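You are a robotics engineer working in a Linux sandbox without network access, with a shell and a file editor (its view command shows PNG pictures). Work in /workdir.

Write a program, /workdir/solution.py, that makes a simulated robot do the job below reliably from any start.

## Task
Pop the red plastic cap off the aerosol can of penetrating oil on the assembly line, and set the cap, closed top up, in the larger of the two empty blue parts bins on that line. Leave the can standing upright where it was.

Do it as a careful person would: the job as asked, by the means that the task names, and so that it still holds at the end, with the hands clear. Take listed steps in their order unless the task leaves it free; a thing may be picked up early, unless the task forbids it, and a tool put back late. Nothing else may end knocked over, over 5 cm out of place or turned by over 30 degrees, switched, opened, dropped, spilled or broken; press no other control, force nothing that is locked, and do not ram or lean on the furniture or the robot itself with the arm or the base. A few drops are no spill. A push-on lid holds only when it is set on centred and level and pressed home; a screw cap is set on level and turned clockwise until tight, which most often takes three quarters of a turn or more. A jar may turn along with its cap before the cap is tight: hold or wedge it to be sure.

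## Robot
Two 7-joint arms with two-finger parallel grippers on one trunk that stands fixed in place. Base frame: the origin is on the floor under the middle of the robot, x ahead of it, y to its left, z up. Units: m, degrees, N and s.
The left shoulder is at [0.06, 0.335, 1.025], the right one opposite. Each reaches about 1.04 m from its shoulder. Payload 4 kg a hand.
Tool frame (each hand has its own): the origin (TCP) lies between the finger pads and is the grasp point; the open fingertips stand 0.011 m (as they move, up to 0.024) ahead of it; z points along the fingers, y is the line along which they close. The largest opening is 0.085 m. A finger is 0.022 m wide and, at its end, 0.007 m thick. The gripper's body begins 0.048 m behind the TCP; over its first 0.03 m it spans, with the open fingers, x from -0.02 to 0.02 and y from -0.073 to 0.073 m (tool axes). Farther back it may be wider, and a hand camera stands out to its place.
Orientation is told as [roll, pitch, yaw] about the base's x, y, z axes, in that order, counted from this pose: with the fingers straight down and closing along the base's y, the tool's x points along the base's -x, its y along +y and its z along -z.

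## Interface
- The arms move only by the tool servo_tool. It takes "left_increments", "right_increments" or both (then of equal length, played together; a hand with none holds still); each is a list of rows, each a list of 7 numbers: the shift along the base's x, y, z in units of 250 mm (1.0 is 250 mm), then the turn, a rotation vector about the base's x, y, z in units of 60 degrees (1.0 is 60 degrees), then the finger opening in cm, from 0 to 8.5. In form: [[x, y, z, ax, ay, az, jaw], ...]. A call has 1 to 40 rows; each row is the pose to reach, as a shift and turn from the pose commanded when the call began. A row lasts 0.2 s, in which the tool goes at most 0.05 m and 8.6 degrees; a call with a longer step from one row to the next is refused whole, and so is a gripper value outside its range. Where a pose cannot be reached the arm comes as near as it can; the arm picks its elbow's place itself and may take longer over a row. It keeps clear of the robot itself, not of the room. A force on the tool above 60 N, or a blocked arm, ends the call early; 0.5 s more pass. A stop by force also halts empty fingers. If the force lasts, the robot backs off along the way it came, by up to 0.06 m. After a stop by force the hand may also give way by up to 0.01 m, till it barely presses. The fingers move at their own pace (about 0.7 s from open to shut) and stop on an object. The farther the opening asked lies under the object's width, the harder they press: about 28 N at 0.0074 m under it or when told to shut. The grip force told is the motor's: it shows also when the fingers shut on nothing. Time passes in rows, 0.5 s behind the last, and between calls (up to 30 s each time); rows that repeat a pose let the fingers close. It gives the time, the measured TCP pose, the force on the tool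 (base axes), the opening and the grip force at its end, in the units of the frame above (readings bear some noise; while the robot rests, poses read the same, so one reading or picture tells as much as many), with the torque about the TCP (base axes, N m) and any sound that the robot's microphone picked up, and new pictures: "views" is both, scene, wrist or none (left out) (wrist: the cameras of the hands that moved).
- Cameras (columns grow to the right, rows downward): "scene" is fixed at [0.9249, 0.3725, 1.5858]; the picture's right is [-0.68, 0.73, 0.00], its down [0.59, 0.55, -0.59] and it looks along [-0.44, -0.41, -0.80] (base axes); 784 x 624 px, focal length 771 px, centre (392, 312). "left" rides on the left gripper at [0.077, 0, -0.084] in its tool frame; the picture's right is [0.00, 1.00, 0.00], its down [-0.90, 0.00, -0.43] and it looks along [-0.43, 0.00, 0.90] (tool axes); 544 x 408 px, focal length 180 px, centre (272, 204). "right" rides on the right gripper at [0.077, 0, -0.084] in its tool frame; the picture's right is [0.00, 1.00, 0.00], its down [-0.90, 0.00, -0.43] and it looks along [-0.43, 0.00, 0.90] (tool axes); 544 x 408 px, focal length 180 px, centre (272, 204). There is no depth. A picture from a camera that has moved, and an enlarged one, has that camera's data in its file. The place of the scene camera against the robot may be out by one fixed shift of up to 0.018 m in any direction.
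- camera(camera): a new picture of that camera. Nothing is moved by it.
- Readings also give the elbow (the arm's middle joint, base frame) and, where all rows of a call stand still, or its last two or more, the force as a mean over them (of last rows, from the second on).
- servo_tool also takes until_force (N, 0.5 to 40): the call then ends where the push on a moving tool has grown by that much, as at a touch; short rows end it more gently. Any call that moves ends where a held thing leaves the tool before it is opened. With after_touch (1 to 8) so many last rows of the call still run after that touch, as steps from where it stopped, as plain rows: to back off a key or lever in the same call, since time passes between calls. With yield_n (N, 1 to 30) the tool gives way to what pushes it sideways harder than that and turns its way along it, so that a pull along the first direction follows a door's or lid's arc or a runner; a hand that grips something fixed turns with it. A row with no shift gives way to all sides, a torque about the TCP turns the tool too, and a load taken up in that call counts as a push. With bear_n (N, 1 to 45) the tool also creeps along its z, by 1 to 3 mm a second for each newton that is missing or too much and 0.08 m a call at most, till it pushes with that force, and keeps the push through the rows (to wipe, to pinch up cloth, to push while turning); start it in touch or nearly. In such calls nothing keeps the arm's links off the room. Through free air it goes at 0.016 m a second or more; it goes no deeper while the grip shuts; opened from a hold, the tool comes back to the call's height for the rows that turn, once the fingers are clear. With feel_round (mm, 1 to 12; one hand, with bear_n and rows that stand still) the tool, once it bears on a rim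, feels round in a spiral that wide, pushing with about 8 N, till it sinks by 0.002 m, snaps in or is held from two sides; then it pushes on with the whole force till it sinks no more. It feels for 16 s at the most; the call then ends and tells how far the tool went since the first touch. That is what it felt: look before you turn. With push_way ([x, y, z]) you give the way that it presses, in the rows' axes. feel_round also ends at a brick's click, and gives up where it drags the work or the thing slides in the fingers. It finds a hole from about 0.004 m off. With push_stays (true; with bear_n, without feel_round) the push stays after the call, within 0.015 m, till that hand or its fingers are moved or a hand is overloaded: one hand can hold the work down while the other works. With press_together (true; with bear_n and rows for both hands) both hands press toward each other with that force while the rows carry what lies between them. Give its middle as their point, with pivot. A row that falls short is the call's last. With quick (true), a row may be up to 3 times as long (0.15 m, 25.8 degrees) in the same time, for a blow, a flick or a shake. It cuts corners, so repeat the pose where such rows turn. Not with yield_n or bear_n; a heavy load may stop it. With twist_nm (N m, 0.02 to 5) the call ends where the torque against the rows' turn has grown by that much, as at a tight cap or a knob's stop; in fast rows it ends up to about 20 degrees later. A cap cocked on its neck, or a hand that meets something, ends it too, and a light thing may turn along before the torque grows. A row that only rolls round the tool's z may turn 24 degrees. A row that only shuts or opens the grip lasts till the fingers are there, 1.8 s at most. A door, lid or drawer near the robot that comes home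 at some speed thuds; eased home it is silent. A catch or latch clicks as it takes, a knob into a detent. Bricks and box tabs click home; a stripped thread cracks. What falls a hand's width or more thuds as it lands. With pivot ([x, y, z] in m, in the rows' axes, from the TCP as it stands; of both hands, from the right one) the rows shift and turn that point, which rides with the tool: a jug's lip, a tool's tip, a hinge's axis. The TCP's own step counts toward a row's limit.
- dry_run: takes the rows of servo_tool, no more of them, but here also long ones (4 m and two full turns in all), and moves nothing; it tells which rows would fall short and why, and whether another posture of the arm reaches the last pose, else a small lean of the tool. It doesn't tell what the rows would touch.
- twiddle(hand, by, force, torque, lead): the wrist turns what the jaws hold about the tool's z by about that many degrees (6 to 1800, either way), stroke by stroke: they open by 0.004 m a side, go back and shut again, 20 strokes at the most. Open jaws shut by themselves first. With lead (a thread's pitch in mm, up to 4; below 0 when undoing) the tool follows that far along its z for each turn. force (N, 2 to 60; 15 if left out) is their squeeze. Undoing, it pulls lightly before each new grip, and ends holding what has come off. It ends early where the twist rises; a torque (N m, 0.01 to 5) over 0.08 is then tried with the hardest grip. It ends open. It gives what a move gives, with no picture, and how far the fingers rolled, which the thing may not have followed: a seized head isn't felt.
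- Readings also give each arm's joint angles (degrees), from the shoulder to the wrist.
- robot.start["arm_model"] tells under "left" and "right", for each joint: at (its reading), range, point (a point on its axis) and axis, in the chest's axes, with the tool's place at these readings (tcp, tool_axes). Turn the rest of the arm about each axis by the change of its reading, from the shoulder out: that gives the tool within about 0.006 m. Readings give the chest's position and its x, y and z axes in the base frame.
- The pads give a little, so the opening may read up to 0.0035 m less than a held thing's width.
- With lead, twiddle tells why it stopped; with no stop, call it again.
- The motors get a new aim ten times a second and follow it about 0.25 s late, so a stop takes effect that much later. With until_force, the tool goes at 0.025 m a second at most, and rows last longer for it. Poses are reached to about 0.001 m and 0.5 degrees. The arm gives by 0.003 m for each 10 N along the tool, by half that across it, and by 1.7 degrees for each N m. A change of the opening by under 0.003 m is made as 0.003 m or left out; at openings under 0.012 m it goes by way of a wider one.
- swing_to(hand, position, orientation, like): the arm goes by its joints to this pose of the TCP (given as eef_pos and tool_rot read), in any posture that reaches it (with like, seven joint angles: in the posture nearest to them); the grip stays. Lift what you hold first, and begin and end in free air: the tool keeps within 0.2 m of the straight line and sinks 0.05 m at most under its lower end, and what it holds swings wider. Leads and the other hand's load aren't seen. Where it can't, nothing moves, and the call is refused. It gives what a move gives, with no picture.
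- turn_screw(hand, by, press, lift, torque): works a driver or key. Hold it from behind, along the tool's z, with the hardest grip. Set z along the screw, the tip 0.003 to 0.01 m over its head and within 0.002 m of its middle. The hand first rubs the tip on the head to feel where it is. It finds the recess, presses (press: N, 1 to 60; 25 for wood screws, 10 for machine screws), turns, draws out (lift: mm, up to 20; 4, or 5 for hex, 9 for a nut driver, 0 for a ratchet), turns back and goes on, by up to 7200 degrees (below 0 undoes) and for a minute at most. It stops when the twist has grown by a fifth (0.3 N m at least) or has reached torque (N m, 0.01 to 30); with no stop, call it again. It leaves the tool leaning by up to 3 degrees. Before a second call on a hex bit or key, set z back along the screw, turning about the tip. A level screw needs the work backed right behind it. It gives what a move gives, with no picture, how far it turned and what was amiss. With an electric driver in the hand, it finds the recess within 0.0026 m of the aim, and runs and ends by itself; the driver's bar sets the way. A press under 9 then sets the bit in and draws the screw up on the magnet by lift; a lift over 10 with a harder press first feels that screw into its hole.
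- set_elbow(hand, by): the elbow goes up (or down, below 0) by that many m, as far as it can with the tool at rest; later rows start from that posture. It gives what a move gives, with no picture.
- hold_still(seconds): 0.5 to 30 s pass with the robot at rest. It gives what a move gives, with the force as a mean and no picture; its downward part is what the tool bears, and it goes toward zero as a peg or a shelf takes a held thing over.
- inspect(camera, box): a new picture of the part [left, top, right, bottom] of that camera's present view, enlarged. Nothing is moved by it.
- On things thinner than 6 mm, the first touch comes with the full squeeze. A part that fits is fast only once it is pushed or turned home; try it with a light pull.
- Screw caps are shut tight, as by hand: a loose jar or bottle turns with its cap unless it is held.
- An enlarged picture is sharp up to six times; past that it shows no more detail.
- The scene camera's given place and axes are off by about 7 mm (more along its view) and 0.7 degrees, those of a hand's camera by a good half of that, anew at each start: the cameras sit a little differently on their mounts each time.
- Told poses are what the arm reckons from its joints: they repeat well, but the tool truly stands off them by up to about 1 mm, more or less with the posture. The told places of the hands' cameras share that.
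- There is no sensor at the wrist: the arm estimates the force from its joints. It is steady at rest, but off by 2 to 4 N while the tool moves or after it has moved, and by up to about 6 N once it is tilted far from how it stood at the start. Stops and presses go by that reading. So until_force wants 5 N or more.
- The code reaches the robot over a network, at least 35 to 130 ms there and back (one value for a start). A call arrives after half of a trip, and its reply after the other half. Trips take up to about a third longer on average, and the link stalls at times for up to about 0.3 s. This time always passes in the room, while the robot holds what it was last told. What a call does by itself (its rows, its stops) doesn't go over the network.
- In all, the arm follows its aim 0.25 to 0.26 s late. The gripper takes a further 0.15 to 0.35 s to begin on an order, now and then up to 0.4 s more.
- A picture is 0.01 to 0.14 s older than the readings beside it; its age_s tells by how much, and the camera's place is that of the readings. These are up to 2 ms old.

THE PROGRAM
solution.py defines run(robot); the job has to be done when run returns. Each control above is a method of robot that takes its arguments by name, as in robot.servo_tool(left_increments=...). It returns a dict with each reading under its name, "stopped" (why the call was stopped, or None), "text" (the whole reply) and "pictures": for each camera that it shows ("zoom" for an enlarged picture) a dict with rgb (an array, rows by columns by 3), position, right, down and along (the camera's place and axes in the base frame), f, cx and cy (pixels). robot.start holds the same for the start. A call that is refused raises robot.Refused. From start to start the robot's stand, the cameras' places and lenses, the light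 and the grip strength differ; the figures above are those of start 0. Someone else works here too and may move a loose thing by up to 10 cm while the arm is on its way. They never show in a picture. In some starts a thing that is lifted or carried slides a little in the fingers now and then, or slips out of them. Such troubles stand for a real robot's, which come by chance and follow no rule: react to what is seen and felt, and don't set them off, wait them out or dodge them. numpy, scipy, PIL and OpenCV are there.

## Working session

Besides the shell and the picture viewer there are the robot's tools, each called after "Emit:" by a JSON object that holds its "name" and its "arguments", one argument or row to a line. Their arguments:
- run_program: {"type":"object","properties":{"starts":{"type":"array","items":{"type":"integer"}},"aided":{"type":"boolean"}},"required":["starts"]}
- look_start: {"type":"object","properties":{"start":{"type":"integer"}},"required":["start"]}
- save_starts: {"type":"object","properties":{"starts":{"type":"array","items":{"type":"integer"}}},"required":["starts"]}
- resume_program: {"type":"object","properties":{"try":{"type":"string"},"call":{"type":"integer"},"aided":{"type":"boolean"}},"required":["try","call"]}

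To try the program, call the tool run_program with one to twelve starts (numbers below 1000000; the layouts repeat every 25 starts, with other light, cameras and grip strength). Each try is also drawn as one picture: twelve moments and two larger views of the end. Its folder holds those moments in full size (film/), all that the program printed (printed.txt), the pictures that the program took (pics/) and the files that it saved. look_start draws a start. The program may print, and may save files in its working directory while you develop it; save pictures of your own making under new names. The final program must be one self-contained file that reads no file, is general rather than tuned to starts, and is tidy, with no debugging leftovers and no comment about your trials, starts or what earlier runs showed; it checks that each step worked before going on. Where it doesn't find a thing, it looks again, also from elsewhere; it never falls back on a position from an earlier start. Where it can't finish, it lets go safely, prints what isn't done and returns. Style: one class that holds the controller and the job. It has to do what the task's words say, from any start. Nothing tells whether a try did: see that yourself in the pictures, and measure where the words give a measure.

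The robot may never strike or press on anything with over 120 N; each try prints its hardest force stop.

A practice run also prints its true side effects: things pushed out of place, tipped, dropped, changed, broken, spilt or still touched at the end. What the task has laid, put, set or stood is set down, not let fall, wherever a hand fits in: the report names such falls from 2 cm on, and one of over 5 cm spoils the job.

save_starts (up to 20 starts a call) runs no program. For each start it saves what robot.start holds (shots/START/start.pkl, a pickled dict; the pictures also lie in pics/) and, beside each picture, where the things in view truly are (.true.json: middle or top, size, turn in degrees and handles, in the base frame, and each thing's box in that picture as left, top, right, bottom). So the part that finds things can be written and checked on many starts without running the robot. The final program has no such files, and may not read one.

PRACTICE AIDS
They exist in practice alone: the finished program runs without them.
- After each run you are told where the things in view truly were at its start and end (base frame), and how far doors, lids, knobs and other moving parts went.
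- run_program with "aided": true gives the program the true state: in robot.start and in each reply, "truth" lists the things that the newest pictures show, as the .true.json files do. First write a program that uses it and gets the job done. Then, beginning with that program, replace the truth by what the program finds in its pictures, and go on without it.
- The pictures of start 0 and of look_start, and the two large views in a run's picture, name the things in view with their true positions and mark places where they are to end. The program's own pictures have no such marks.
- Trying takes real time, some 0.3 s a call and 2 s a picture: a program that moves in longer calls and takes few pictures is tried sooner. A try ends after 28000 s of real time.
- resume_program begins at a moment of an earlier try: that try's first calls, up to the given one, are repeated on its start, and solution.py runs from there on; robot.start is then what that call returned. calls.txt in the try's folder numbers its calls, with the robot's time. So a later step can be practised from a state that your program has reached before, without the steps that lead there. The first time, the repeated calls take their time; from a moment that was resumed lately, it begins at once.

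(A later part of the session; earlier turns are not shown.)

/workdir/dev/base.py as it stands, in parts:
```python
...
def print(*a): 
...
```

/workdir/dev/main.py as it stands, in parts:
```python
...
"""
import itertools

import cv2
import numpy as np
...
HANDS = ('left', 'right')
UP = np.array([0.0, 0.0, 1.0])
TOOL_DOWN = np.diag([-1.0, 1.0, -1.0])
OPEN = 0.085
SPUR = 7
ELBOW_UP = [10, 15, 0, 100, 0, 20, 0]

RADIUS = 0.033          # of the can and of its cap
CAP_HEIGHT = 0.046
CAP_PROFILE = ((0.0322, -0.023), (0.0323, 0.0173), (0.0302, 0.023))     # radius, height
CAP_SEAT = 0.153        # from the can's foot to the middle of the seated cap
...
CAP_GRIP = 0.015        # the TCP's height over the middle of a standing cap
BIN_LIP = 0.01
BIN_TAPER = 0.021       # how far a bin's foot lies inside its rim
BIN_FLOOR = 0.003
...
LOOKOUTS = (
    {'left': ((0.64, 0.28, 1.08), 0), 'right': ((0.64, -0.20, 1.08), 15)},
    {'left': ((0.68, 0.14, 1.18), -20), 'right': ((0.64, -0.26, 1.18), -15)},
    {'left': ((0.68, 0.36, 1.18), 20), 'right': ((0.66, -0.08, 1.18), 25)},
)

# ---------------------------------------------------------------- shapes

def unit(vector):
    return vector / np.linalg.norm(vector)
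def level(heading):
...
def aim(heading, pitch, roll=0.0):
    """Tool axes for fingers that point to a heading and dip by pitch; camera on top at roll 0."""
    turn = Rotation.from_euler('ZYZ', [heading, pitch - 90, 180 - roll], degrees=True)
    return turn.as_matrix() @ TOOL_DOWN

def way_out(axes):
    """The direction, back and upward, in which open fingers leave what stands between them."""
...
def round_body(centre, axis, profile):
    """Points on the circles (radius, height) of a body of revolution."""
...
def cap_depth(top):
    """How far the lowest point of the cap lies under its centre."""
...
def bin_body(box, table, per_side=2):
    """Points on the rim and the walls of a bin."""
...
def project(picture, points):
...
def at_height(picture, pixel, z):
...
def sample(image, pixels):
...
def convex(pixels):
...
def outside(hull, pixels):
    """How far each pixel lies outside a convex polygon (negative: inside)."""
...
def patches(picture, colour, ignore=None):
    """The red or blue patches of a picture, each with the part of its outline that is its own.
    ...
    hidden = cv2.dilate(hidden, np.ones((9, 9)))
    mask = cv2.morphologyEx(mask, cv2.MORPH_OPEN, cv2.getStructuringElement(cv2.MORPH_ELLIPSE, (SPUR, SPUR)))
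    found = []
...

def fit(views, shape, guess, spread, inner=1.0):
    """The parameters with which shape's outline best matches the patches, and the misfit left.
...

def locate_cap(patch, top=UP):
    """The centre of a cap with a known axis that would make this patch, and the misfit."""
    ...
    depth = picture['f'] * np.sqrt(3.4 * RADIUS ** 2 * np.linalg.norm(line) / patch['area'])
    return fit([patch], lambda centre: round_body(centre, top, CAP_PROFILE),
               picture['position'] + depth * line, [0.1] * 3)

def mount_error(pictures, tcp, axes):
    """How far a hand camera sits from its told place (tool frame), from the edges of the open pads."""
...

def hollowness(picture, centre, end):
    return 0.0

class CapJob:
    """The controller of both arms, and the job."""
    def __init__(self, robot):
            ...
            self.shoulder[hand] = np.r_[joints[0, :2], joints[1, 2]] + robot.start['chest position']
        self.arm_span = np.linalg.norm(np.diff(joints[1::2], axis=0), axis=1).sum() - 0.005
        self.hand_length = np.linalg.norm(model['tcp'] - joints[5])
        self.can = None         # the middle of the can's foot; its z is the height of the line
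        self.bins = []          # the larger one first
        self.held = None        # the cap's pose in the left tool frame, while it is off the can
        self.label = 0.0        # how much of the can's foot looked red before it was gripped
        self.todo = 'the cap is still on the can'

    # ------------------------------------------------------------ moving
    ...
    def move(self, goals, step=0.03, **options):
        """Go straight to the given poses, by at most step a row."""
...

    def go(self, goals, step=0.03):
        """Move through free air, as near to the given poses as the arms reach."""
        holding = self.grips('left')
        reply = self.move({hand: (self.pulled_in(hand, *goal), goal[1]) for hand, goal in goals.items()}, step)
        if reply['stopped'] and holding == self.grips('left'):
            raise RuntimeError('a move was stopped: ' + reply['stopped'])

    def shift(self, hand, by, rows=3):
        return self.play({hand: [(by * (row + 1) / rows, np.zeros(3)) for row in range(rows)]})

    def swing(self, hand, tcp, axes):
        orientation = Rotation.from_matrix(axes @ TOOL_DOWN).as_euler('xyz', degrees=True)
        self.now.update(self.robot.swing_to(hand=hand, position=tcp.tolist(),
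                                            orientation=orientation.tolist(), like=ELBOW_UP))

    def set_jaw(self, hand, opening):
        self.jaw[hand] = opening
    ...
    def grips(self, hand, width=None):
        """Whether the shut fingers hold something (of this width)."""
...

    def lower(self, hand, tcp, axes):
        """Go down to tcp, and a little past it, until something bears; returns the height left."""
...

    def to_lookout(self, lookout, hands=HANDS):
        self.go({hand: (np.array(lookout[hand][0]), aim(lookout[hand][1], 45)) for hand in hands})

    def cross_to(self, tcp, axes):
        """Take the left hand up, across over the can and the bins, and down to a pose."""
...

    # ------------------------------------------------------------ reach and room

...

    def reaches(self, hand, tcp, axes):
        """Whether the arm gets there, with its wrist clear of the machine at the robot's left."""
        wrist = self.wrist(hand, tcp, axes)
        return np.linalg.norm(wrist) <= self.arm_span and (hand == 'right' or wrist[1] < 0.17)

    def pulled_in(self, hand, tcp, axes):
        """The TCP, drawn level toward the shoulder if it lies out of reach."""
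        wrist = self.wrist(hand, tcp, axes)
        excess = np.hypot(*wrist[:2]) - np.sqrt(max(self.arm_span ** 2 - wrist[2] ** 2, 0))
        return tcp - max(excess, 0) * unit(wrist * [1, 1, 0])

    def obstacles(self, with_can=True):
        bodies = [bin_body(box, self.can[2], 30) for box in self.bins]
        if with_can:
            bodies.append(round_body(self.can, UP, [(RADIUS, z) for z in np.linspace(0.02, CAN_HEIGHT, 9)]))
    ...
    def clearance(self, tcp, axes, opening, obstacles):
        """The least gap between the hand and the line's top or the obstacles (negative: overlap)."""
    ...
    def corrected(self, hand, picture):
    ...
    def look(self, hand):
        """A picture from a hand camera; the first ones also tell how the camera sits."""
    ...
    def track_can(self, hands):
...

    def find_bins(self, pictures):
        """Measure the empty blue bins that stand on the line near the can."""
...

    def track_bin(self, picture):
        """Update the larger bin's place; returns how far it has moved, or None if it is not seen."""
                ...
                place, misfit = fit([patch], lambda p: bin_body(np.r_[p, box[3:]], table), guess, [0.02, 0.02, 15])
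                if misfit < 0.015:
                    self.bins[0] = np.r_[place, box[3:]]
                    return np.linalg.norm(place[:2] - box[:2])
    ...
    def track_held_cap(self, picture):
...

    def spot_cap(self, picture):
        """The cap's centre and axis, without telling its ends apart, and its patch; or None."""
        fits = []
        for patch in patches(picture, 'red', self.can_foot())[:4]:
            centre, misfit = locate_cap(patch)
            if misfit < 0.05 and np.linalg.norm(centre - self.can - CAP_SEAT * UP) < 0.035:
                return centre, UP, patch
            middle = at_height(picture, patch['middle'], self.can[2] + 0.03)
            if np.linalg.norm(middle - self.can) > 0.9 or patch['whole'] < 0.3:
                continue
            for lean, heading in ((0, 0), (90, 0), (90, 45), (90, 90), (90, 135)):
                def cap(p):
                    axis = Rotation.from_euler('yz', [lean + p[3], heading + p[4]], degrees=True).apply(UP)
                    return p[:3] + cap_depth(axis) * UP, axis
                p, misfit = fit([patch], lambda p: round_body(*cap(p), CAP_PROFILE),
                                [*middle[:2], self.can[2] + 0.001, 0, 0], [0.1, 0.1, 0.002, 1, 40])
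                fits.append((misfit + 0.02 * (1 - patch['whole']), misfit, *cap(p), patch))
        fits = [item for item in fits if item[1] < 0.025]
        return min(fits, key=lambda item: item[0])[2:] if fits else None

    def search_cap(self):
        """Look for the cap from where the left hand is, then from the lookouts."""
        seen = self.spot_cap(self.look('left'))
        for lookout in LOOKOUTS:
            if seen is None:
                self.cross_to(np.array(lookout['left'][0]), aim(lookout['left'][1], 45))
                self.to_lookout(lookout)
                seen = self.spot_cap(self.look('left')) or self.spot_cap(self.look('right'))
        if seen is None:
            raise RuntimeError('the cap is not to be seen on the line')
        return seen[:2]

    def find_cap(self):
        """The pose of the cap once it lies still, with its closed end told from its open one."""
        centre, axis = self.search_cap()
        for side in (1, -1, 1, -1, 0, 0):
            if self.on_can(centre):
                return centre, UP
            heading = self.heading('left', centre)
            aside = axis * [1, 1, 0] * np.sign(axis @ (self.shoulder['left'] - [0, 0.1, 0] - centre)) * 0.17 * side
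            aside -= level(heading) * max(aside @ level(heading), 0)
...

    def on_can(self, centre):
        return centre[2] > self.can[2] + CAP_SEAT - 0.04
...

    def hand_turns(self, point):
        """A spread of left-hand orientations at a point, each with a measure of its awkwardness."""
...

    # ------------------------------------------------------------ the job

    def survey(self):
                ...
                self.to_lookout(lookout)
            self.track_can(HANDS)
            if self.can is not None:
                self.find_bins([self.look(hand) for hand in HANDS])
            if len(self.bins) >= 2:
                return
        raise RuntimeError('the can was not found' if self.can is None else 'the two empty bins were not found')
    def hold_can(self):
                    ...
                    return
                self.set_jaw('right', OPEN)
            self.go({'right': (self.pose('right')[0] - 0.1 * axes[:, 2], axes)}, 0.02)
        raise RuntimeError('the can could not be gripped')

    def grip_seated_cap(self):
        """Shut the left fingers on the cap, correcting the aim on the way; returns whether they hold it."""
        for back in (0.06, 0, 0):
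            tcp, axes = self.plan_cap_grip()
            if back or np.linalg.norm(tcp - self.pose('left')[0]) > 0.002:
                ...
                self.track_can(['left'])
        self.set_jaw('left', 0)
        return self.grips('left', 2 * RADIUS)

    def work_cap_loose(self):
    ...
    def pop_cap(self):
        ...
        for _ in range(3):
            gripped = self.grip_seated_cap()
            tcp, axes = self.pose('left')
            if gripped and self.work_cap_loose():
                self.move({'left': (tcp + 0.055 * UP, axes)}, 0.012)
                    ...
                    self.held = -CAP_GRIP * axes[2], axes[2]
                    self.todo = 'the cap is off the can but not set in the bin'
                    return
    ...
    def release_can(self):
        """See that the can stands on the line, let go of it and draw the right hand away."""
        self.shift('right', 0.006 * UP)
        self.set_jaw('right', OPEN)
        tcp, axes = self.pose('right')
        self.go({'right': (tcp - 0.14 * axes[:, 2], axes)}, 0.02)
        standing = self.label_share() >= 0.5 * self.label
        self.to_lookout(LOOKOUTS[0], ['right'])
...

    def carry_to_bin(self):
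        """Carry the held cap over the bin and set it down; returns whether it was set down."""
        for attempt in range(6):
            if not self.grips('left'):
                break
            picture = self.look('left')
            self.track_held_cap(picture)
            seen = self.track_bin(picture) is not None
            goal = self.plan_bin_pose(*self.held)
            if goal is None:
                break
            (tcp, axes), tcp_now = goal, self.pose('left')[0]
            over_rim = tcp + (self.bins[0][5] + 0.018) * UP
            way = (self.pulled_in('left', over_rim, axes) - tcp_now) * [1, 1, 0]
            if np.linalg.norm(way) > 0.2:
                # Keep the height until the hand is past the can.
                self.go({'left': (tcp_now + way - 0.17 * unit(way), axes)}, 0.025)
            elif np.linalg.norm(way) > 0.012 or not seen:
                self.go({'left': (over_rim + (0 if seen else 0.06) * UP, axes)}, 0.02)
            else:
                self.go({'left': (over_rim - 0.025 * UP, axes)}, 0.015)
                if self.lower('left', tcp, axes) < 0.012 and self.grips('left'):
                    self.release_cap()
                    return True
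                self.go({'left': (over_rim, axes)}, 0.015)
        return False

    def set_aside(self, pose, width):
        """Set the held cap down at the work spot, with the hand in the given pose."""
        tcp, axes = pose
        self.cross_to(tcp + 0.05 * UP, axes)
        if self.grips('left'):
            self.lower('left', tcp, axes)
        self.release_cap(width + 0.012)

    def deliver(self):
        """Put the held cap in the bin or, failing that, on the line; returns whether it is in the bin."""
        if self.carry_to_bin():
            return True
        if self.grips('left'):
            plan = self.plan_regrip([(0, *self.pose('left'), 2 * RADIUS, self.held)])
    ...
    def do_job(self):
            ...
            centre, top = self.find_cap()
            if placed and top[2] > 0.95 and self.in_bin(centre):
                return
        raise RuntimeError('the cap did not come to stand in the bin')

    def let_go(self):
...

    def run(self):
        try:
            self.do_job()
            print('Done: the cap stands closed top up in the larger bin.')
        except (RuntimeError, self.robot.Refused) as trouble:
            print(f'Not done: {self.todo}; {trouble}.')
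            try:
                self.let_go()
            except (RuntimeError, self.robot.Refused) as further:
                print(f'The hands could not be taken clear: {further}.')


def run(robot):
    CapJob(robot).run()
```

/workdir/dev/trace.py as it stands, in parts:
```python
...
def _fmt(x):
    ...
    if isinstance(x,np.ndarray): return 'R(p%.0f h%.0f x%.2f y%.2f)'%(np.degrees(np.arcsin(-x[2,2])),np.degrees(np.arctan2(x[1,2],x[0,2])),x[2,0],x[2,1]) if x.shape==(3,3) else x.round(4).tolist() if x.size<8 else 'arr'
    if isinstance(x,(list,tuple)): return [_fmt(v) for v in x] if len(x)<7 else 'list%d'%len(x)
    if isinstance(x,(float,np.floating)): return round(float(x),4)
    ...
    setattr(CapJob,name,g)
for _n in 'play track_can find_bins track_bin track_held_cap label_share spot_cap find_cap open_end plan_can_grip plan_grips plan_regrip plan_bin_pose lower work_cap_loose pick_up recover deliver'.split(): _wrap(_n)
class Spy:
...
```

```bash
cd /workdir && python - <<'E'
s=open('dev/main.py').read()
def rep(a,b,new):
    global s
    i=s.index(a);j=s.index(b,i);s=s[:i]+new+s[j:]
def sub(a,b):
    global s
    assert s.count(a)==1,(a,s.count(a));s=s.replace(a,b)
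sub("SPUR = 7\n","");sub("(SPUR, SPUR)","(7, 7)")
rep("def fit(","def locate_cap",'''def fit(patch, shape, guess, spread, inner=1.0):
    """The parameters with which shape's outline best matches the patch, and the misfit left.

    The misfit is the mean distance between the outlines as a share of the patch's size.  Where
    the patch falls short of the shape, the distance counts inner times.
    """
    guess, spread = np.array(guess, float), np.array(spread, float)

    def gaps(parameters):
        gap = outside(convex(project(patch['picture'], shape(parameters))), patch['outline']) + 0.2
        return np.maximum(gap, inner * gap)

    best = guess
    for tolerance in (5.0, 0.7):
        best = least_squares(lambda p: np.r_[gaps(p), (p - guess) / spread], best,
                             x_scale=spread, loss='soft_l1', f_scale=tolerance, max_nfev=25).x
    return best, np.abs(gaps(best)).mean() / np.sqrt(patch['area'])


''')
s=s.replace("fit([patch], ","fit(patch, ")
sub("def mount_error(",'''def resting_cap(patch, floor):
    """The misfit and pose of the cap, standing or lying on a floor, that best makes this patch.

    Of a lying cap the rounded edge tells the closed end.  A standing one is taken to be upright.
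    """
    guess = np.r_[at_height(patch['picture'], patch['middle'], floor + 0.03)[:2], 0]
    fits = []
    for heading in (None, *range(0, 360, 45)):
        def pose(p, heading=heading):
            top = UP if heading is None else level(heading + p[2])
            return np.r_[p[:2], floor + cap_depth(top)], top
        best, misfit = fit(patch, lambda p: round_body(*pose(p), CAP_PROFILE), guess, [0.1, 0.1, 40], inner=0.3)
        fits.append((misfit, *pose(best)))
    return min(fits, key=lambda item: item[0])


def open_upward(picture, centre):
    """Whether a standing cap shows a dark hollow inside a bright rim."""
    r, g, _ = picture['rgb'].astype(float).transpose(2, 0, 1)
    rings = [round_body(centre, UP, [(radius, CAP_HEIGHT / 2)]) for radius in np.arange(0, 0.033, 0.0004)]
    seen = sample(np.where(r > 1.3 * g, r, 0), project(picture, np.array(rings)))
    return np.median(seen[:-15]) < 0.82 * np.median(seen[-15:].max(0))


def mount_error(''')
rep("def hollowness","class CapJob","")
sub("""        self.arm_span = np.linalg.norm(np.diff(joints[1::2], axis=0), axis=1).sum() - 0.005
""","""        self.upper_arm, self.forearm = np.linalg.norm(np.diff(joints[1::2], axis=0), axis=1)
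        self.arm_span = self.upper_arm + self.forearm - 0.005
""")
sub("""        self.bins = []          # the larger one first
""","""        self.bins = []          # the larger one first
        self.overview = []      # the blue patches seen from the lookouts
""")
sub("""        self.todo = 'the cap is still on the can'
""","""        self.missed = []        # tool axes of the grips on the loose cap that failed
        self.todo = {'cap': 'the cap is still on the can'}
""")
rep("    def go(","    def shift(",'''    def go(self, goals, step=0.03):
        """Move through free air, as near to the given poses as the arms reach."""
        reply = self.move({hand: (self.pulled_in(hand, *goal), goal[1]) for hand, goal in goals.items()}, step)
        if reply['stopped'] and 'left the tool' not in reply['stopped']:
            raise RuntimeError('a move was stopped: ' + reply['stopped'])

    def feel_to(self, tcp, axes):
        """Move the left hand slowly, stopping at a touch; returns how far short of tcp it ends."""
        for _ in range(3):
            before = self.pose('left')[0]
            reply = self.move({'left': (tcp, axes)}, 0.005, until_force=7)
            if 'force' not in str(reply['stopped']) or np.linalg.norm(self.pose('left')[0] - before) < 0.003:
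                break
        return np.linalg.norm(self.pose('left')[0] - tcp)

''')
rep("    def lower(","    def to_lookout",'''    def lower(self, tcp, axes):
        """Take the held cap down to tcp, and a little past it, until it bears; returns the height left."""
        if self.pose('left')[0][2] < tcp[2] + 0.02 or self.feel_to(tcp + 0.012 * UP, axes) < 0.008:
            for _ in range(3):
                before = self.pose('left')[0][2]
                if self.grips('left'):
                    self.move({'left': (tcp - 0.012 * UP, axes)}, 0.003, until_force=5)
                if not tcp[2] + 0.003 < self.pose('left')[0][2] < before - 0.0015:
                    break
        return self.pose('left')[0][2] - tcp[2]

''')
s=s.replace("self.lower('left', ","self.lower(")
rep("    def cross_to(","    # ------------------------------------------------------------ reach and room",'''    def rise(self):
        """Take the left hand up to where it passes over the can and the bins."""
        tcp, axes = self.pose('left')
        if tcp[2] < self.can[2] + CROSSING - 0.03:
            self.go({'left': (np.r_[tcp[:2], self.can[2] + CROSSING], axes)}, 0.02)

    def cross_to(self, tcp, axes):
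        """Take the left hand up, and across to the place above a pose."""
        self.rise()
        tcp_now, axes_now = self.pose('left')
        above = np.r_[tcp[:2], max(self.can[2] + CROSSING, tcp[2])]
        if axes_now[2, 0] < 0.1 or axes[2, 0] < 0.1:
            # A wrist that is rolled far turns by way of its middle position.
            self.go({'left': ((tcp_now + above) / 2 + 0.02 * UP, aim(self.heading('left', above), 45))})
        self.go({'left': (above, axes)})

''')
sub("BIN_LIP = 0.01\n","CROSSING = 0.25         # the TCP's height over the line where it passes over the can\nBIN_LIP = 0.01\n")
rep("    def reaches(","    def pulled_in",'''    def reaches(self, hand, tcp, axes):
        """Whether the arm gets there, and the left one without swinging out toward the machine."""
        wrist = self.wrist(hand, tcp, axes)
        span = np.linalg.norm(wrist)
        if span > self.arm_span or hand == 'right':
            return span <= self.arm_span
        # The arm keeps its elbow up, in the plane of the shoulder, the wrist and the fingers.
        along = (self.upper_arm ** 2 - self.forearm ** 2 + span ** 2) / (2 * span)
        bend = axes[:, 2] - (axes[:, 2] @ wrist) * wrist / span ** 2
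        outward = unit(np.r_[-bend[:2], abs(bend[2]) + 0.1])
        elbow = along * wrist / span + np.sqrt(self.upper_arm ** 2 - along ** 2) * outward
        return max(wrist[1], elbow[1]) < 0.18

''')
rep("    def find_bins(","    def track_bin",'''    def find_bins(self):
        """Measure the empty blue bins that stand on the line near the can."""
        table, self.bins = self.can[2], []
        for patch in sorted(self.overview, key=lambda patch: -patch['area'] * patch['whole']):
            middle = at_height(patch['picture'], patch['middle'], table + 0.04)
            if np.linalg.norm(middle - self.can) > 0.8 or patch['filled'] < 0.9 or patch['whole'] < 0.4:
                continue
            box, misfit = fit(patch, lambda box: bin_body(box, table),
                              [*middle[:2], 0, 0.15, 0.2, 0.07], [0.1, 0.1, 60, 0.1, 0.1, 0.01])
            shaped = misfit < 0.025 and 0.08 < min(box[3:5]) and max(box[3:5]) < 0.45 and 0.03 < box[5] < 0.14
            if shaped and all(np.linalg.norm(box[:2] - known[:2]) > 0.11 for known in self.bins):
                self.bins.append(box)
        self.bins.sort(key=lambda box: -box[3] * box[4])

''')
sub("""            self.track_can(HANDS)
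            if self.can is not None:
                self.find_bins([self.look(hand) for hand in HANDS])
""","""            self.track_can(HANDS)
            self.overview += [patch for hand in HANDS for patch in patches(self.look(hand), 'blue')[:5]]
            if self.can is not None:
                self.find_bins()
""")
sub("""        self.set_jaw('left', 0)
        return self.grips('left', 2 * RADIUS)
""","""        self.set_jaw('left', 0)
        return self.grips('left', 2 * RADIUS)
""")
sub("""            gripped = self.grip_seated_cap()
""","""            gripped = self.grip_seated_cap()
            self.find_bins()    # again, with the height of the line now known from close by
""")
sub("self.todo = 'the cap is off the can but not set in the bin'","self.todo['cap'] = 'the cap is off the can but not set in the bin'")
rep("    def spot_cap(","    def on_can",'''    def spot_cap(self, picture):
        """The misfit and pose of the cap, wherever it rests in this picture; or None."""
        fits = []
        for patch in patches(picture, 'red', self.can_foot())[:4]:
            centre, misfit = locate_cap(patch)
            if misfit < 0.05 and np.linalg.norm(centre - self.can - CAP_SEAT * UP) < 0.035:
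                return 0.0, centre, UP
            middle = at_height(picture, patch['middle'], self.can[2] + 0.03)
            if np.linalg.norm(middle - self.can) < 0.9 and patch['whole'] > 0.3:
                fits.append(resting_cap(patch, self.can[2] + BIN_FLOOR * self.in_bin(middle)))
        return min((item for item in fits if item[0] < 0.04), key=lambda item: item[0], default=None)

    def search_cap(self):
        """Where the cap is, as seen from where the left hand stands or else from the lookouts."""
        seen = self.spot_cap(self.look('left'))
        for lookout in LOOKOUTS:
            if seen is None:
                self.cross_to(np.array(lookout['left'][0]), aim(lookout['left'][1], 45))
                self.to_lookout(lookout, ['right'])
                seen = self.spot_cap(self.look('left')) or self.spot_cap(self.look('right'))
        if seen is None:
            raise RuntimeError('the cap is not to be seen on the line')
        self.to_lookout(LOOKOUTS[0], ['right'])
        return seen[1]

    def enlarged_cap(self, picture, centre):
        """The misfit and pose of the cap from an enlarged view, with its ends told apart; or None."""
        pixels = project(picture, round_body(centre, UP, [(0.045, -0.035), (0.045, 0.035)]))
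        box = np.clip([pixels.min(0) - 5, pixels.max(0) + 5], 0, picture['rgb'].shape[1::-1]).astype(int)
        zoom = self.corrected('left', self.robot.inspect(camera='left', box=box.ravel().tolist())['pictures']['zoom'])
        seen = self.spot_cap(zoom)
        if seen is not None and seen[2][2] > 0 and open_upward(zoom, seen[1]):
            return seen[0], seen[1], -UP
        return seen

    def find_cap(self):
        """The pose of the cap once it lies still, from the clearest of a few views from above."""
        centre, views = self.search_cap(), []
        for aside in (0, -0.07, 0.07, 0, -0.04, 0.04):
            if self.on_can(centre):
                return centre, UP
            tcp = centre - 0.06 * level(self.heading('left', centre))
            tcp[1:] = min(tcp[1] + aside, self.shoulder['left'][1] + 0.15), self.can[2] + CROSSING
            self.cross_to(tcp, aim(self.heading('left', tcp), 50))
            picture = self.look('left')
            self.track_bin(picture)
            seen = self.spot_cap(picture)
            if seen is None or np.linalg.norm(seen[1] - centre) > 0.025:
                centre, views = self.search_cap(), []
                continue
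            views += filter(None, [self.enlarged_cap(picture, seen[1])])
            if views:
                misfit, centre, top = min(views, key=lambda view: view[0])
                if misfit < (0.012 if top[2] else 0.005) or len(views) == 3:
                    return centre, top
        raise RuntimeError('the cap cannot be seen well enough to pick it up')

''')
sub("""        self.shift('right', 0.006 * UP)
""","""        tcp, axes = self.pose('right')
        self.move({'right': (tcp - 0.009 * UP, axes)}, 0.002, until_force=5)
""")
sub("""        self.set_jaw('right', OPEN)
        tcp, axes = self.pose('right')
        self.go({'right': (tcp - 0.14 * axes[:, 2], axes)}, 0.02)
        standing = self.label_share() >= 0.5 * self.label
        self.to_lookout(LOOKOUTS[0], ['right'])
        if not standing:
            print('Not done: the can does not seem to stand where it was.')
""","""        self.set_jaw('right', OPEN)
        self.go({'right': (tcp - 0.14 * axes[:, 2], axes)}, 0.02)
        if self.label_share() < 0.5 * self.label:
            self.todo['can'] = 'the can does not seem to stand where it was'
        self.to_lookout(LOOKOUTS[0], ['right'])
""")
sub("""            if placed and top[2] > 0.95 and self.in_bin(centre):
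                return
""","""            if placed and top[2] > 0 and self.in_bin(centre):
                del self.todo['cap']
                return
""")
rep("    def run(self):","def run(robot)",'''    def run(self):
        try:
            self.do_job()
        except (RuntimeError, self.robot.Refused) as trouble:
            self.todo['why'] = str(trouble)
            try:
                self.let_go()
            except (RuntimeError, self.robot.Refused) as further:
                self.todo['hands'] = f'the hands could not be taken clear: {further}'
        if self.todo:
            print('Not done: ' + '; '.join(self.todo.values()) + '.')
        else:
            print('Done: the cap stands closed top up in the larger bin, and the can where it was.')


''')
open('dev/main.py','w').write(s)
E
sed -n '/def hand_turns/,/# ---.* the job/p;/def carry_to_bin/,/def do_job/p' dev/main.py | wc -l
```

```text
131
```

```bash
cd /workdir && python - <<'E'
s=open('dev/main.py').read()
def rep(a,b,new):
    global s
    i=s.index(a);j=s.index(b,i);s=s[:i]+new+s[j:]
rep("    def hand_turns(","    # ------------------------------------------------------------ the job",'''    def hand_turns(self, point, roll_step):
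        """A spread of left-hand orientations at a point, and a measure of each one's awkwardness."""
        turn, pitch, roll = np.array(list(itertools.product(
            range(-32, 49, 8), range(15, 61, 5), range(-160, 161, roll_step)))).T
        within_wrist = np.abs(roll - 1.5 * turn) <= 165
        axes = aim(self.heading('left', point) + turn, pitch, roll)
        return (0.1 * np.abs(turn) + 0.05 * np.abs(roll))[within_wrist], axes[within_wrist]

    def plan_grips(self, centre, top):
        """The ways to grip a loose cap, the easiest first."""
        obstacles, grips = self.obstacles(), []
        for cost, axes in zip(*self.hand_turns(centre, 5)):
            local = top @ axes
            if abs(local[1]) < 0.05:            # across the cap's wall
                tcp, width, local = centre + CAP_GRIP * abs(top[2]) * UP, 2 * RADIUS, unit(local * [1, 0, 1])
            elif abs(local[1]) > 0.995:         # from end to end, at the rim
                tcp, width, local = centre - 0.026 * axes[:, 2], CAP_HEIGHT, np.sign(local) * [0, 1, 0]
                cost += 5
            else:
                continue
            cost += 15 * sum(np.trace(axes.T @ missed) > 2.85 for missed in self.missed)
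            if self.reaches('left', tcp, axes):
                room = min(self.clearance(tcp + back * way_out(axes), axes, min(width + 0.019, OPEN), obstacles)
                           for back in (0, 0.03, 0.07))
                if room > -0.003:
                    cost += 2000 * max(0.008 - room, 0)
                    grips.append(Grip(cost, tcp, axes, width, (centre - tcp) @ axes, local))
        return sorted(grips, key=lambda grip: grip.cost)

    def plan_regrip(self, grips):
        """A grip, and the hand's pose at the work spot, that leave the cap upright; or None.

        Failing that, they leave it on its side with its closed end toward the robot, from where
        the next grip can stand it up.
        """
        spot, obstacles = self.work_spot(), self.obstacles()
        turns = [(cost, axes) for cost, axes in zip(*self.hand_turns(spot, 20))
                 if self.reaches('left', spot + 0.04 * UP, axes)
                 and self.clearance(spot + 0.045 * UP, axes, OPEN, obstacles) > 0]
        if not grips or not turns:
            return None
        tops = np.einsum('tij,gj->gti', [axes for _, axes in turns], [grip.top for grip in grips])
        tilt = np.degrees(np.arccos(np.clip(tops[..., 2], -1, 1)))
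        lying = 100 + 1.5 * np.abs(tilt - 85) + 30 * tops @ level(self.heading('left', spot))
        costs = np.where(tilt <= 32, tilt, np.where((60 < tilt) & (tilt < 108), lying, 300))
        costs += np.add.outer([grip.cost for grip in grips], [cost for cost, _ in turns])
        for index in costs.argsort(axis=None)[:4000]:
            grip, axes = grips[index // len(turns)], turns[index % len(turns)][1]
            tcp = spot + cap_depth(axes @ grip.top) * UP - axes @ grip.offset
            if self.reaches('left', tcp, axes) and self.clearance(tcp, axes, grip.width + 0.012, obstacles) > 0.003:
                return grip, (tcp, axes)
        return None

''')
s=s.replace("import itertools\n","import itertools\nfrom collections import namedtuple\n")
s=s.replace("""

# ---------------------------------------------------------------- shapes""","""
# A grip on the cap: the hand's pose, the width gripped, and the cap's pose in the tool frame.
Grip = namedtuple('Grip', 'cost tcp axes width offset top')


# ---------------------------------------------------------------- shapes""")
s=s.replace("""    turn = Rotation.from_euler('ZYZ', [heading, pitch - 90, 180 - roll], degrees=True)
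    return turn.as_matrix() @ TOOL_DOWN""","""    angles = np.stack([heading, pitch - 90, 180 - roll], -1)
    return Rotation.from_euler('ZYZ', angles, degrees=True).as_matrix() @ TOOL_DOWN""")
open('dev/main.py','w').write(s)
E
cat > dev/cover.py <<'E'
import sys,pickle,time;sys.path.insert(0,'dev')
from main import *
from multiprocessing import Pool
class R: start=pickle.load(open('runs/017_start17/a_survey_left.pkl','rb'))['state']
def job(cx):
    j=CapJob(R);j.can=np.array([cx,0.09,0.78]);j.bins=[np.array([cx+0.06,0.409,0,0.16,0.24,0.075]),np.array([cx+0.125,-0.145,0,0.125,0.17,0.06])];return j
def desc(a): 
    p=np.degrees(np.arcsin(-a[2,2]));h=np.degrees(np.arctan2(a[1,2],a[0,2]));r=np.degrees(np.arctan2(-a[2,1],a[2,0]));return f'h{h:.0f}p{p:.0f}r{r:.0f}'
def sim(a):
    cx,c,top=a;j=job(cx);tr=[]
    for step in range(5):
        grips=j.plan_grips(c,top)
        if not grips: return 'nogrip' if step==0 else 'stuck',tr
        for g in [g for g in grips if top[2]>0.9 and g.axes[2,0]>0][:12]:
            if j.plan_bin_pose(g.offset,g.top): return 'ok%d'%step,tr+[desc(g.axes)]
        p=j.plan_regrip(grips)
        if p is None: return 'noplan',tr
        g,(tcp,ax)=p;t=ax@g.top;tilt=np.degrees(np.arccos(t[2].clip(-1,1)));c=tcp+ax@g.offset
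        top=UP if tilt<42 else -UP if tilt>115 else unit(t*[1,1,0]);c[2]=0.78+cap_depth(top)
        tr.append(f"{desc(g.axes)}{'E' if g.width<0.05 else ''}>{desc(ax)} t{tilt:.0f}")
    return 'loop',tr
def sample_pose(rng,cx,inbin):
    u=rng.random();top=UP if u<0.3 else -UP if u<0.45 else level(rng.uniform(0,360))
    ext=np.array([RADIUS*np.sqrt(1-top[i]**2)+0.023*abs(top[i]) for i in(0,1)])
    while True:
        if inbin:
            m=np.array([0.062,0.102])-ext;return np.r_[[cx+0.06,0.409]+np.clip(rng.uniform(-1.3,1.3,2),-1,1)*m,0.783+cap_depth(top)],top
        c=np.r_[cx+rng.uniform(0,0.145),min(rng.uniform(0.1,0.3),0.302-ext[1]),0.78+cap_depth(top)]
        if np.hypot(c[0]-cx,c[1]-0.09)>0.072: return c,top
if __name__=='__main__':
    rng=np.random.default_rng(0);N=int(sys.argv[1])
    from collections import Counter
    for cx in(0.84,0.89,0.94):
        print('spot',job(cx).work_spot())
        for inbin in(0,1):
            A=[(cx,*sample_pose(rng,cx,inbin)) for _ in range(N)]
            with Pool(2) as P: O=P.map(sim,A)
            print(cx,'bin' if inbin else 'table',dict(Counter(o[0] for o in O)),flush=True)
            if len(sys.argv)>2:
                for a,o in zip(A,O):
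                    if sys.argv[2]=='all' or o[0][:2]!='ok': print('   ',(a[1]-[cx,0,0]).round(3)[:2],a[2].round(1),*o)
E
time python dev/cover.py 20 f
```

```text
spot [0.81535897 0.20451282 0.78      ]
0.84 table {'ok2': 5, 'nogrip': 4, 'ok0': 4, 'ok1': 7}
    [0.124 0.107] [1. 0. 0.] nogrip []
    [0.07  0.268] [-0.4  0.9  0. ] nogrip []
    [0.09  0.117] [0. 0. 1.] nogrip []
    [0.09  0.269] [-0. -0. -1.] nogrip []
0.84 bin {'ok1': 3, 'ok2': 3, 'nogrip': 12, 'ok0': 2}
    [0.033 0.446] [ 0.9 -0.4  0. ] nogrip []
    [0.027 0.471] [ 1.  -0.2  0. ] nogrip []
    [0.032 0.473] [ 1.  -0.3  0. ] nogrip []
    [0.044 0.415] [ 0.9 -0.5  0. ] nogrip []
    [0.089 0.34 ] [-0. -0. -1.] nogrip []
    [0.037 0.444] [-0.8 -0.7  0. ] nogrip []
    [0.085 0.346] [0.9 0.4 0. ] nogrip []
    [0.055 0.478] [-0. -0. -1.] nogrip []
    [0.041 0.486] [-0.1  1.   0. ] nogrip []
    [0.053 0.466] [0. 0. 1.] nogrip []
    [0.04  0.393] [ 0.6 -0.8  0. ] nogrip []
    [0.047 0.341] [1.  0.1 0. ] nogrip []
spot [0.86535897 0.20451282 0.78      ]
0.89 table {'ok2': 5, 'nogrip': 10, 'ok1': 3, 'ok0': 2}
    [0.125 0.112] [0. 0. 1.] nogrip []
    [0.045 0.154] [ 0.2 -1.   0. ] nogrip []
    [0.139 0.266] [-0.5 -0.9  0. ] nogrip []
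    [0.097 0.243] [ 0.6 -0.8  0. ] nogrip []
    [0.057 0.269] [0. 0. 1.] nogrip []
    [0.142 0.214] [0.8 0.5 0. ] nogrip []
    [0.112 0.269] [0. 0. 1.] nogrip []
    [0.072 0.249] [0.9 0.4 0. ] nogrip []
    [0.105 0.118] [0. 0. 1.] nogrip []
    [0.133 0.125] [ 0.1 -1.   0. ] nogrip []
0.89 bin {'ok2': 7, 'ok0': 3, 'nogrip': 10}
    [0.082 0.462] [0.4 0.9 0. ] nogrip []
    [0.084 0.39 ] [0.9 0.4 0. ] nogrip []
    [0.089 0.459] [-0. -0. -1.] nogrip []
    [0.086 0.347] [-0.9  0.5  0. ] nogrip []
    [0.054 0.347] [0.8 0.6 0. ] nogrip []
    [0.04  0.443] [ 0.6 -0.8  0. ] nogrip []
    [0.092 0.444] [-1.   0.1  0. ] nogrip []
    [0.052 0.34 ] [0. 0. 1.] nogrip []
    [0.055 0.423] [-0.9  0.4  0. ] nogrip []
    [0.065 0.347] [ 0.8 -0.6  0. ] nogrip []
spot [0.91535897 0.20451282 0.78      ]
0.94 table {'nogrip': 13, 'ok2': 4, 'ok0': 1, 'ok1': 2}
    [0.12  0.206] [-0.9 -0.4  0. ] nogrip []
    [0.057 0.251] [ 1. -0.  0.] nogrip []
    [0.085 0.125] [-0. -0. -1.] nogrip []
    [0.13  0.117] [-1.   0.1  0. ] nogrip []
    [0.048 0.269] [-0. -0. -1.] nogrip []
    [0.074 0.105] [0. 0. 1.] nogrip []
    [0.128 0.258] [0. 0. 1.] nogrip []
    [0.081 0.102] [0.2 1.  0. ] nogrip []
    [0.094 0.222] [-0.2 -1.   0. ] nogrip []
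    [0.144 0.269] [-0. -0. -1.] nogrip []
    [0.086 0.239] [0. 0. 1.] nogrip []
    [0.141 0.121] [0. 0. 1.] nogrip []
    [0.034 0.25 ] [-0.8  0.6  0. ] nogrip []
0.94 bin {'nogrip': 19, 'ok0': 1}
    [0.033 0.36 ] [-0.9  0.4  0. ] nogrip []
    [0.08  0.464] [0.5 0.9 0. ] nogrip []
    [0.057 0.467] [-0. -0. -1.] nogrip []
    [0.075 0.441] [ 0.5 -0.9  0. ] nogrip []
    [0.041 0.452] [ 0.4 -0.9  0. ] nogrip []
    [0.089 0.34 ] [0. 0. 1.] nogrip []
    [0.047 0.478] [0. 0. 1.] nogrip []
    [0.085 0.35 ] [0. 0. 1.] nogrip []
    [0.078 0.473] [ 1.  -0.3  0. ] nogrip []
    [0.091 0.457] [ 1.  -0.1  0. ] nogrip []
    [0.052 0.414] [-0.7 -0.7  0. ] nogrip []
    [0.081 0.35 ] [0. 0. 1.] nogrip []
    [0.074 0.453] [-1.  -0.2  0. ] nogrip []
    [0.069 0.394] [0. 0. 1.] nogrip []
    [0.065 0.451] [-0.3 -0.9  0. ] nogrip []
    [0.042 0.364] [-1.   0.2  0. ] nogrip []
    [0.042 0.478] [-0.3 -0.9  0. ] nogrip []
    [0.089 0.407] [-1.  -0.2  0. ] nogrip []
    [0.035 0.452] [-0.1  1.   0. ] nogrip []
real	2m11.148s
user	4m1.898s
sys	0m0.440s
```

```bash
cd /workdir && for s in 9 3 5; do sed -n '/work_cap_loose/,$p' runs/020_start$s/log.txt | grep -E "play|DROP" | head -8 | cut -c1-250 | sed "s/, ('pen.*//"; echo; done
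```

```text
   play t=42.4 left 4 [0.8408, 0.0906, 1.0021] R(p56 h-18 x0.56 y0.01) F [-3.0, -0.5, 1.7] w 0.0657 q7 0.5   [('lid', [0.842, 0.091, 0.987], 0, 0.0)
   play t=44.8 left 5 [0.859, 0.2207, 1.0018] R(p40 h-8 x0.76 y-0.00) F [-4.3, 0.4, -0.7] w 0.0657 q7 1.2   [('lid', [0.864, 0.221, 0.987], 16, 10.0)
   play t=45.6 left 1 [0.8579, 0.2194, 1.0021] R(p40 h-13 x0.76 y0.00) F [-4.6, 0.2, 0.3] w 0.0657 q7 9.2   [('lid', [0.863, 0.219, 0.988], 16, 4.0)
   play t=47.8 left 7 [0.8596, 0.2228, 0.8799] R(p40 h-13 x0.77 y-0.01) F [-4.0, 1.2, 0.3] w 0.0657 q7 11.4   [('lid', [0.865, 0.222, 0.865], 16, 4.0)
DROP up False 0 0.8788037829079614
   play t=49.8 left 4 [0.8592, 0.2226, 0.8797] R(p40 h-13 x0.77 y-0.00) F [-4.1, 0.9, 1.1] w 0.0853 q7 11.3   [('lid', [0.998, 0.196, 0.803], 180, 149.0)
   play t=51.5 left 5 [0.8595, 0.2219, 1.0201] R(p40 h-13 x0.77 y-0.00) F [-3.6, 1.8, 0.7] w 0.0853 q7 9.7   [('lid', [0.998, 0.196, 0.803], 180, 149.0)
   play t=53.7 left 8 [0.6394, 0.2812, 1.0801] R(p45 h-0 x0.71 y0.00) F [-0.7, 1.7, -0.1] w 0.0853 q7 -12.6   [('lid', [0.998, 0.196, 0.803], 180, 149.0)

   play t=40.7 left 4 [0.8408, 0.0889, 1.0036] R(p56 h-16 x0.56 y-0.01) F [-0.4, -0.7, 0.1] w 0.0656 q7 -0.5   [('lid', [0.841, 0.09, 0.988], 0, -1.0)
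   play t=42.4 left 5 [0.85, 0.2154, 1.0029] R(p40 h-8 x0.76 y0.00) F [-1.0, 0.4, 0.8] w 0.0656 q7 0.0   [('lid', [0.855, 0.216, 0.988], 16, 9.0)
   play t=45.5 left 13 [0.8506, 0.2142, 1.0045] R(p40 h-3 x-0.00 y-0.76) F [-1.6, -0.5, -2.4] w 0.0656 q7 53.1   [('lid', [0.861, 0.224, 0.996], 57, -56.0)
   play t=47.8 left 8 [0.85, 0.214, 0.8491] R(p40 h-2 x0.00 y-0.77) F [-0.2, 1.0, 0.4] w 0.0656 q7 39.9   [('lid', [0.861, 0.224, 0.841], 58, -55.0)
DROP side False 90 0.8494200680407755
   play t=49.6 left 4 [0.8506, 0.2148, 0.8492] R(p40 h-2 x0.00 y-0.77) F [-0.3, 1.5, 0.6] w 0.0852 q7 40.0   [('lid', [0.994, 0.202, 0.813], 90, 176.0)
   play t=51.3 left 6 [0.8501, 0.2146, 1.0209] R(p40 h-2 x0.00 y-0.77) F [0.7, 1.0, -1.0] w 0.0852 q7 52.6   [('lid', [1.016, 0.203, 0.813], 89, 2.0)
   play t=54.8 left 14 [0.6401, 0.2802, 1.0798] R(p45 h0 x0.71 y-0.00) F [0.0, 1.1, -0.7] w 0.0852 q7 -13.2   [('lid', [1.016, 0.203, 0.813], 89, 2.0)

   play t=41.4 left 4 [0.8939, 0.0877, 1.0007] R(p55 h-16 x0.58 y-0.00) F [-0.7, 1.2, 0.7] w 0.0654 q7 0.0   [('lid', [0.894, 0.088, 0.986], 0, -2.0)
   play t=42.9 left 4 [0.8996, 0.2033, 1.0011] R(p40 h-9 x0.77 y0.00) F [1.3, 0.9, 0.3] w 0.0654 q7 -0.2   [('lid', [0.903, 0.203, 0.987], 15, 7.0)
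   play t=48.1 left 23 [0.9003, 0.2044, 1.0004] R(p25 h-12 x-0.85 y0.31) F [-0.5, 3.0, 0.3] w 0.065 q7 -74.8   [('lid', [0.914, 0.199, 1.003], 97, 14.0)
   play t=51.0 left 8 [0.8998, 0.2027, 0.8548] R(p25 h-11 x-0.85 y0.31) F [1.4, 2.0, 0.9] w 0.065 q7 -87.8   [('lid', [0.913, 0.198, 0.858], 98, 12.0)
DROP down False -160 0.8538635142248394
   play t=52.8 left 4 [0.8997, 0.2028, 0.8551] R(p25 h-11 x-0.85 y0.31) F [1.5, 2.2, 0.9] w 0.0847 q7 -87.9   [('lid', [0.963, 0.265, 0.813], 90, -119.0)
   play t=55.3 left 6 [0.899, 0.2047, 1.0192] R(p25 h-11 x-0.85 y0.31) F [0.7, 2.4, 1.6] w 0.0847 q7 -73.0   [('lid', [0.963, 0.265, 0.813], 90, -119.0)
   play t=60.4 left 23 [0.7702, 0.2419, 1.0502] R(p45 h-5 x0.71 y0.00) F [1.5, 0.7, -0.3] w 0.0847 q7 -1.6   [('lid', [0.963, 0.265, 0.813], 90, -119.0)
```

```bash
cd /workdir && python - <<'E'
s=open('dev/main.py').read()
def rep(a,b,new):
    global s
    i=s.index(a);j=s.index(b,i);s=s[:i]+new+s[j:]
def sub(a,b):
    global s
    assert s.count(a)==1,(a,s.count(a));s=s.replace(a,b)
sub("if misfit < 0.015:\n                    self.bins[0]","if misfit < 0.02:\n                    self.bins[0]")
rep("    def carry_to_bin(","    def do_job",'''    def carry_to_bin(self):
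        """Carry the held cap over the bin and set it down; returns whether it was set down."""
        for _ in range(8):
            if not self.grips('left'):
                break
            picture = self.look('left')
            self.track_held_cap(picture)
            seen = self.track_bin(picture) is not None
            goal = self.plan_bin_pose(*self.held)
            if goal is None:
                break
            (tcp, axes), tcp_now = goal, self.pose('left')[0]
            over_rim = tcp + (self.bins[0][5] + 0.018) * UP
            way = (self.pulled_in('left', over_rim, axes) - tcp_now) * [1, 1, 0]
            if np.linalg.norm(way) > 0.2:
                # Keep the height until the hand is past the can.
                self.go({'left': (tcp_now + way - 0.17 * unit(way), axes)}, 0.025)
            elif np.linalg.norm(way) > 0.025 or not seen:
                self.go({'left': (over_rim + (0 if seen else 0.06) * UP, axes)}, 0.02)
            else:
                self.go({'left': (over_rim - 0.025 * UP, axes)}, 0.015)
                if self.grips('left') and self.lower(tcp, axes) < 0.012 and self.grips('left'):
                    self.release_cap()
                    return True
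                self.go({'left': (over_rim, axes)}, 0.015)
        return False

    def set_aside(self, tcp, axes, width):
        """Set the held cap down at the work spot, with the hand in the given pose."""
        self.cross_to(tcp, axes)
        if self.grips('left'):
            self.go({'left': (tcp + 0.06 * UP, axes)}, 0.02)
        if self.grips('left'):
            self.lower(tcp, axes)
        self.release_cap(width + 0.012)

    def deliver(self):
        """Put the held cap in the bin or, failing that, on the line; returns whether it is in the bin."""
        if self.carry_to_bin():
            return True
        if self.grips('left'):
            plan = self.plan_regrip([Grip(0, *self.pose('left'), 2 * RADIUS, *self.held)])
            if plan is None:
                raise RuntimeError('there is no room to set the cap down')
            self.set_aside(*plan[1], 2 * RADIUS)
        self.held = None
        self.set_jaw('left', OPEN)
        return False

    def pick_up(self, grip):
        """Grip a loose cap and lift it; returns whether the fingers hold it as planned."""
        opening = self.jaw['left'] = min(grip.width + 0.019, OPEN)
        tcp, axes = grip.tcp, grip.axes
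        before = tcp + 0.07 * way_out(axes)
        self.cross_to(before, axes)
        if self.feel_to(before, axes) < 0.008:
            seen = self.spot_cap(self.look('left'))
            error = np.zeros(3) if seen is None else (seen[1] - tcp - axes @ grip.offset) * [1, 1, 0]
            if np.linalg.norm(error) < 0.012 and self.feel_to(tcp + error, axes) < 0.01:
                self.set_jaw('left', 0)
        if not self.grips('left', grip.width):
            self.missed.append(axes)
            self.release_cap(opening)
            return False
        self.held = grip.offset, grip.top
        self.go({'left': (before, axes)}, 0.012)
        self.rise()
        return True

    def recover(self, centre, top):
        """Bring a loose cap one step nearer to its place; returns whether it was set in the bin."""
        grips = self.plan_grips(centre, top)
        for grip in grips[:12] if top[2] > 0 else []:
            if self.plan_bin_pose(grip.offset, grip.top):
                return self.pick_up(grip) and self.deliver()
        plan = self.plan_regrip(grips)
        if plan is None:
            raise RuntimeError('the left hand cannot get at the cap where it lies')
        grip, pose = plan
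        if self.pick_up(grip):
            self.set_aside(*pose, grip.width)
        return False

''')
open('dev/main.py','w').write(s)
t=open('dev/trace.py').read()
t=t.replace("find_cap open_end","find_cap enlarged_cap feel_to").replace("if isinstance(x,(list,tuple)): return [_fmt(v) for v in x] if len(x)<7","if isinstance(x,(list,tuple)): return [_fmt(v) for v in x] if len(x)<7 and not (x and isinstance(x[0],Grip) and isinstance(x,list))")
open('dev/trace.py','w').write(t)
E
cat dev/main.py dev/trace.py > solution.py; python -c "import ast;ast.parse(open('solution.py').read())"; python -m pyflakes dev/main.py 2>&1 | head
```

```text
python3.13: No module named pyflakes
```

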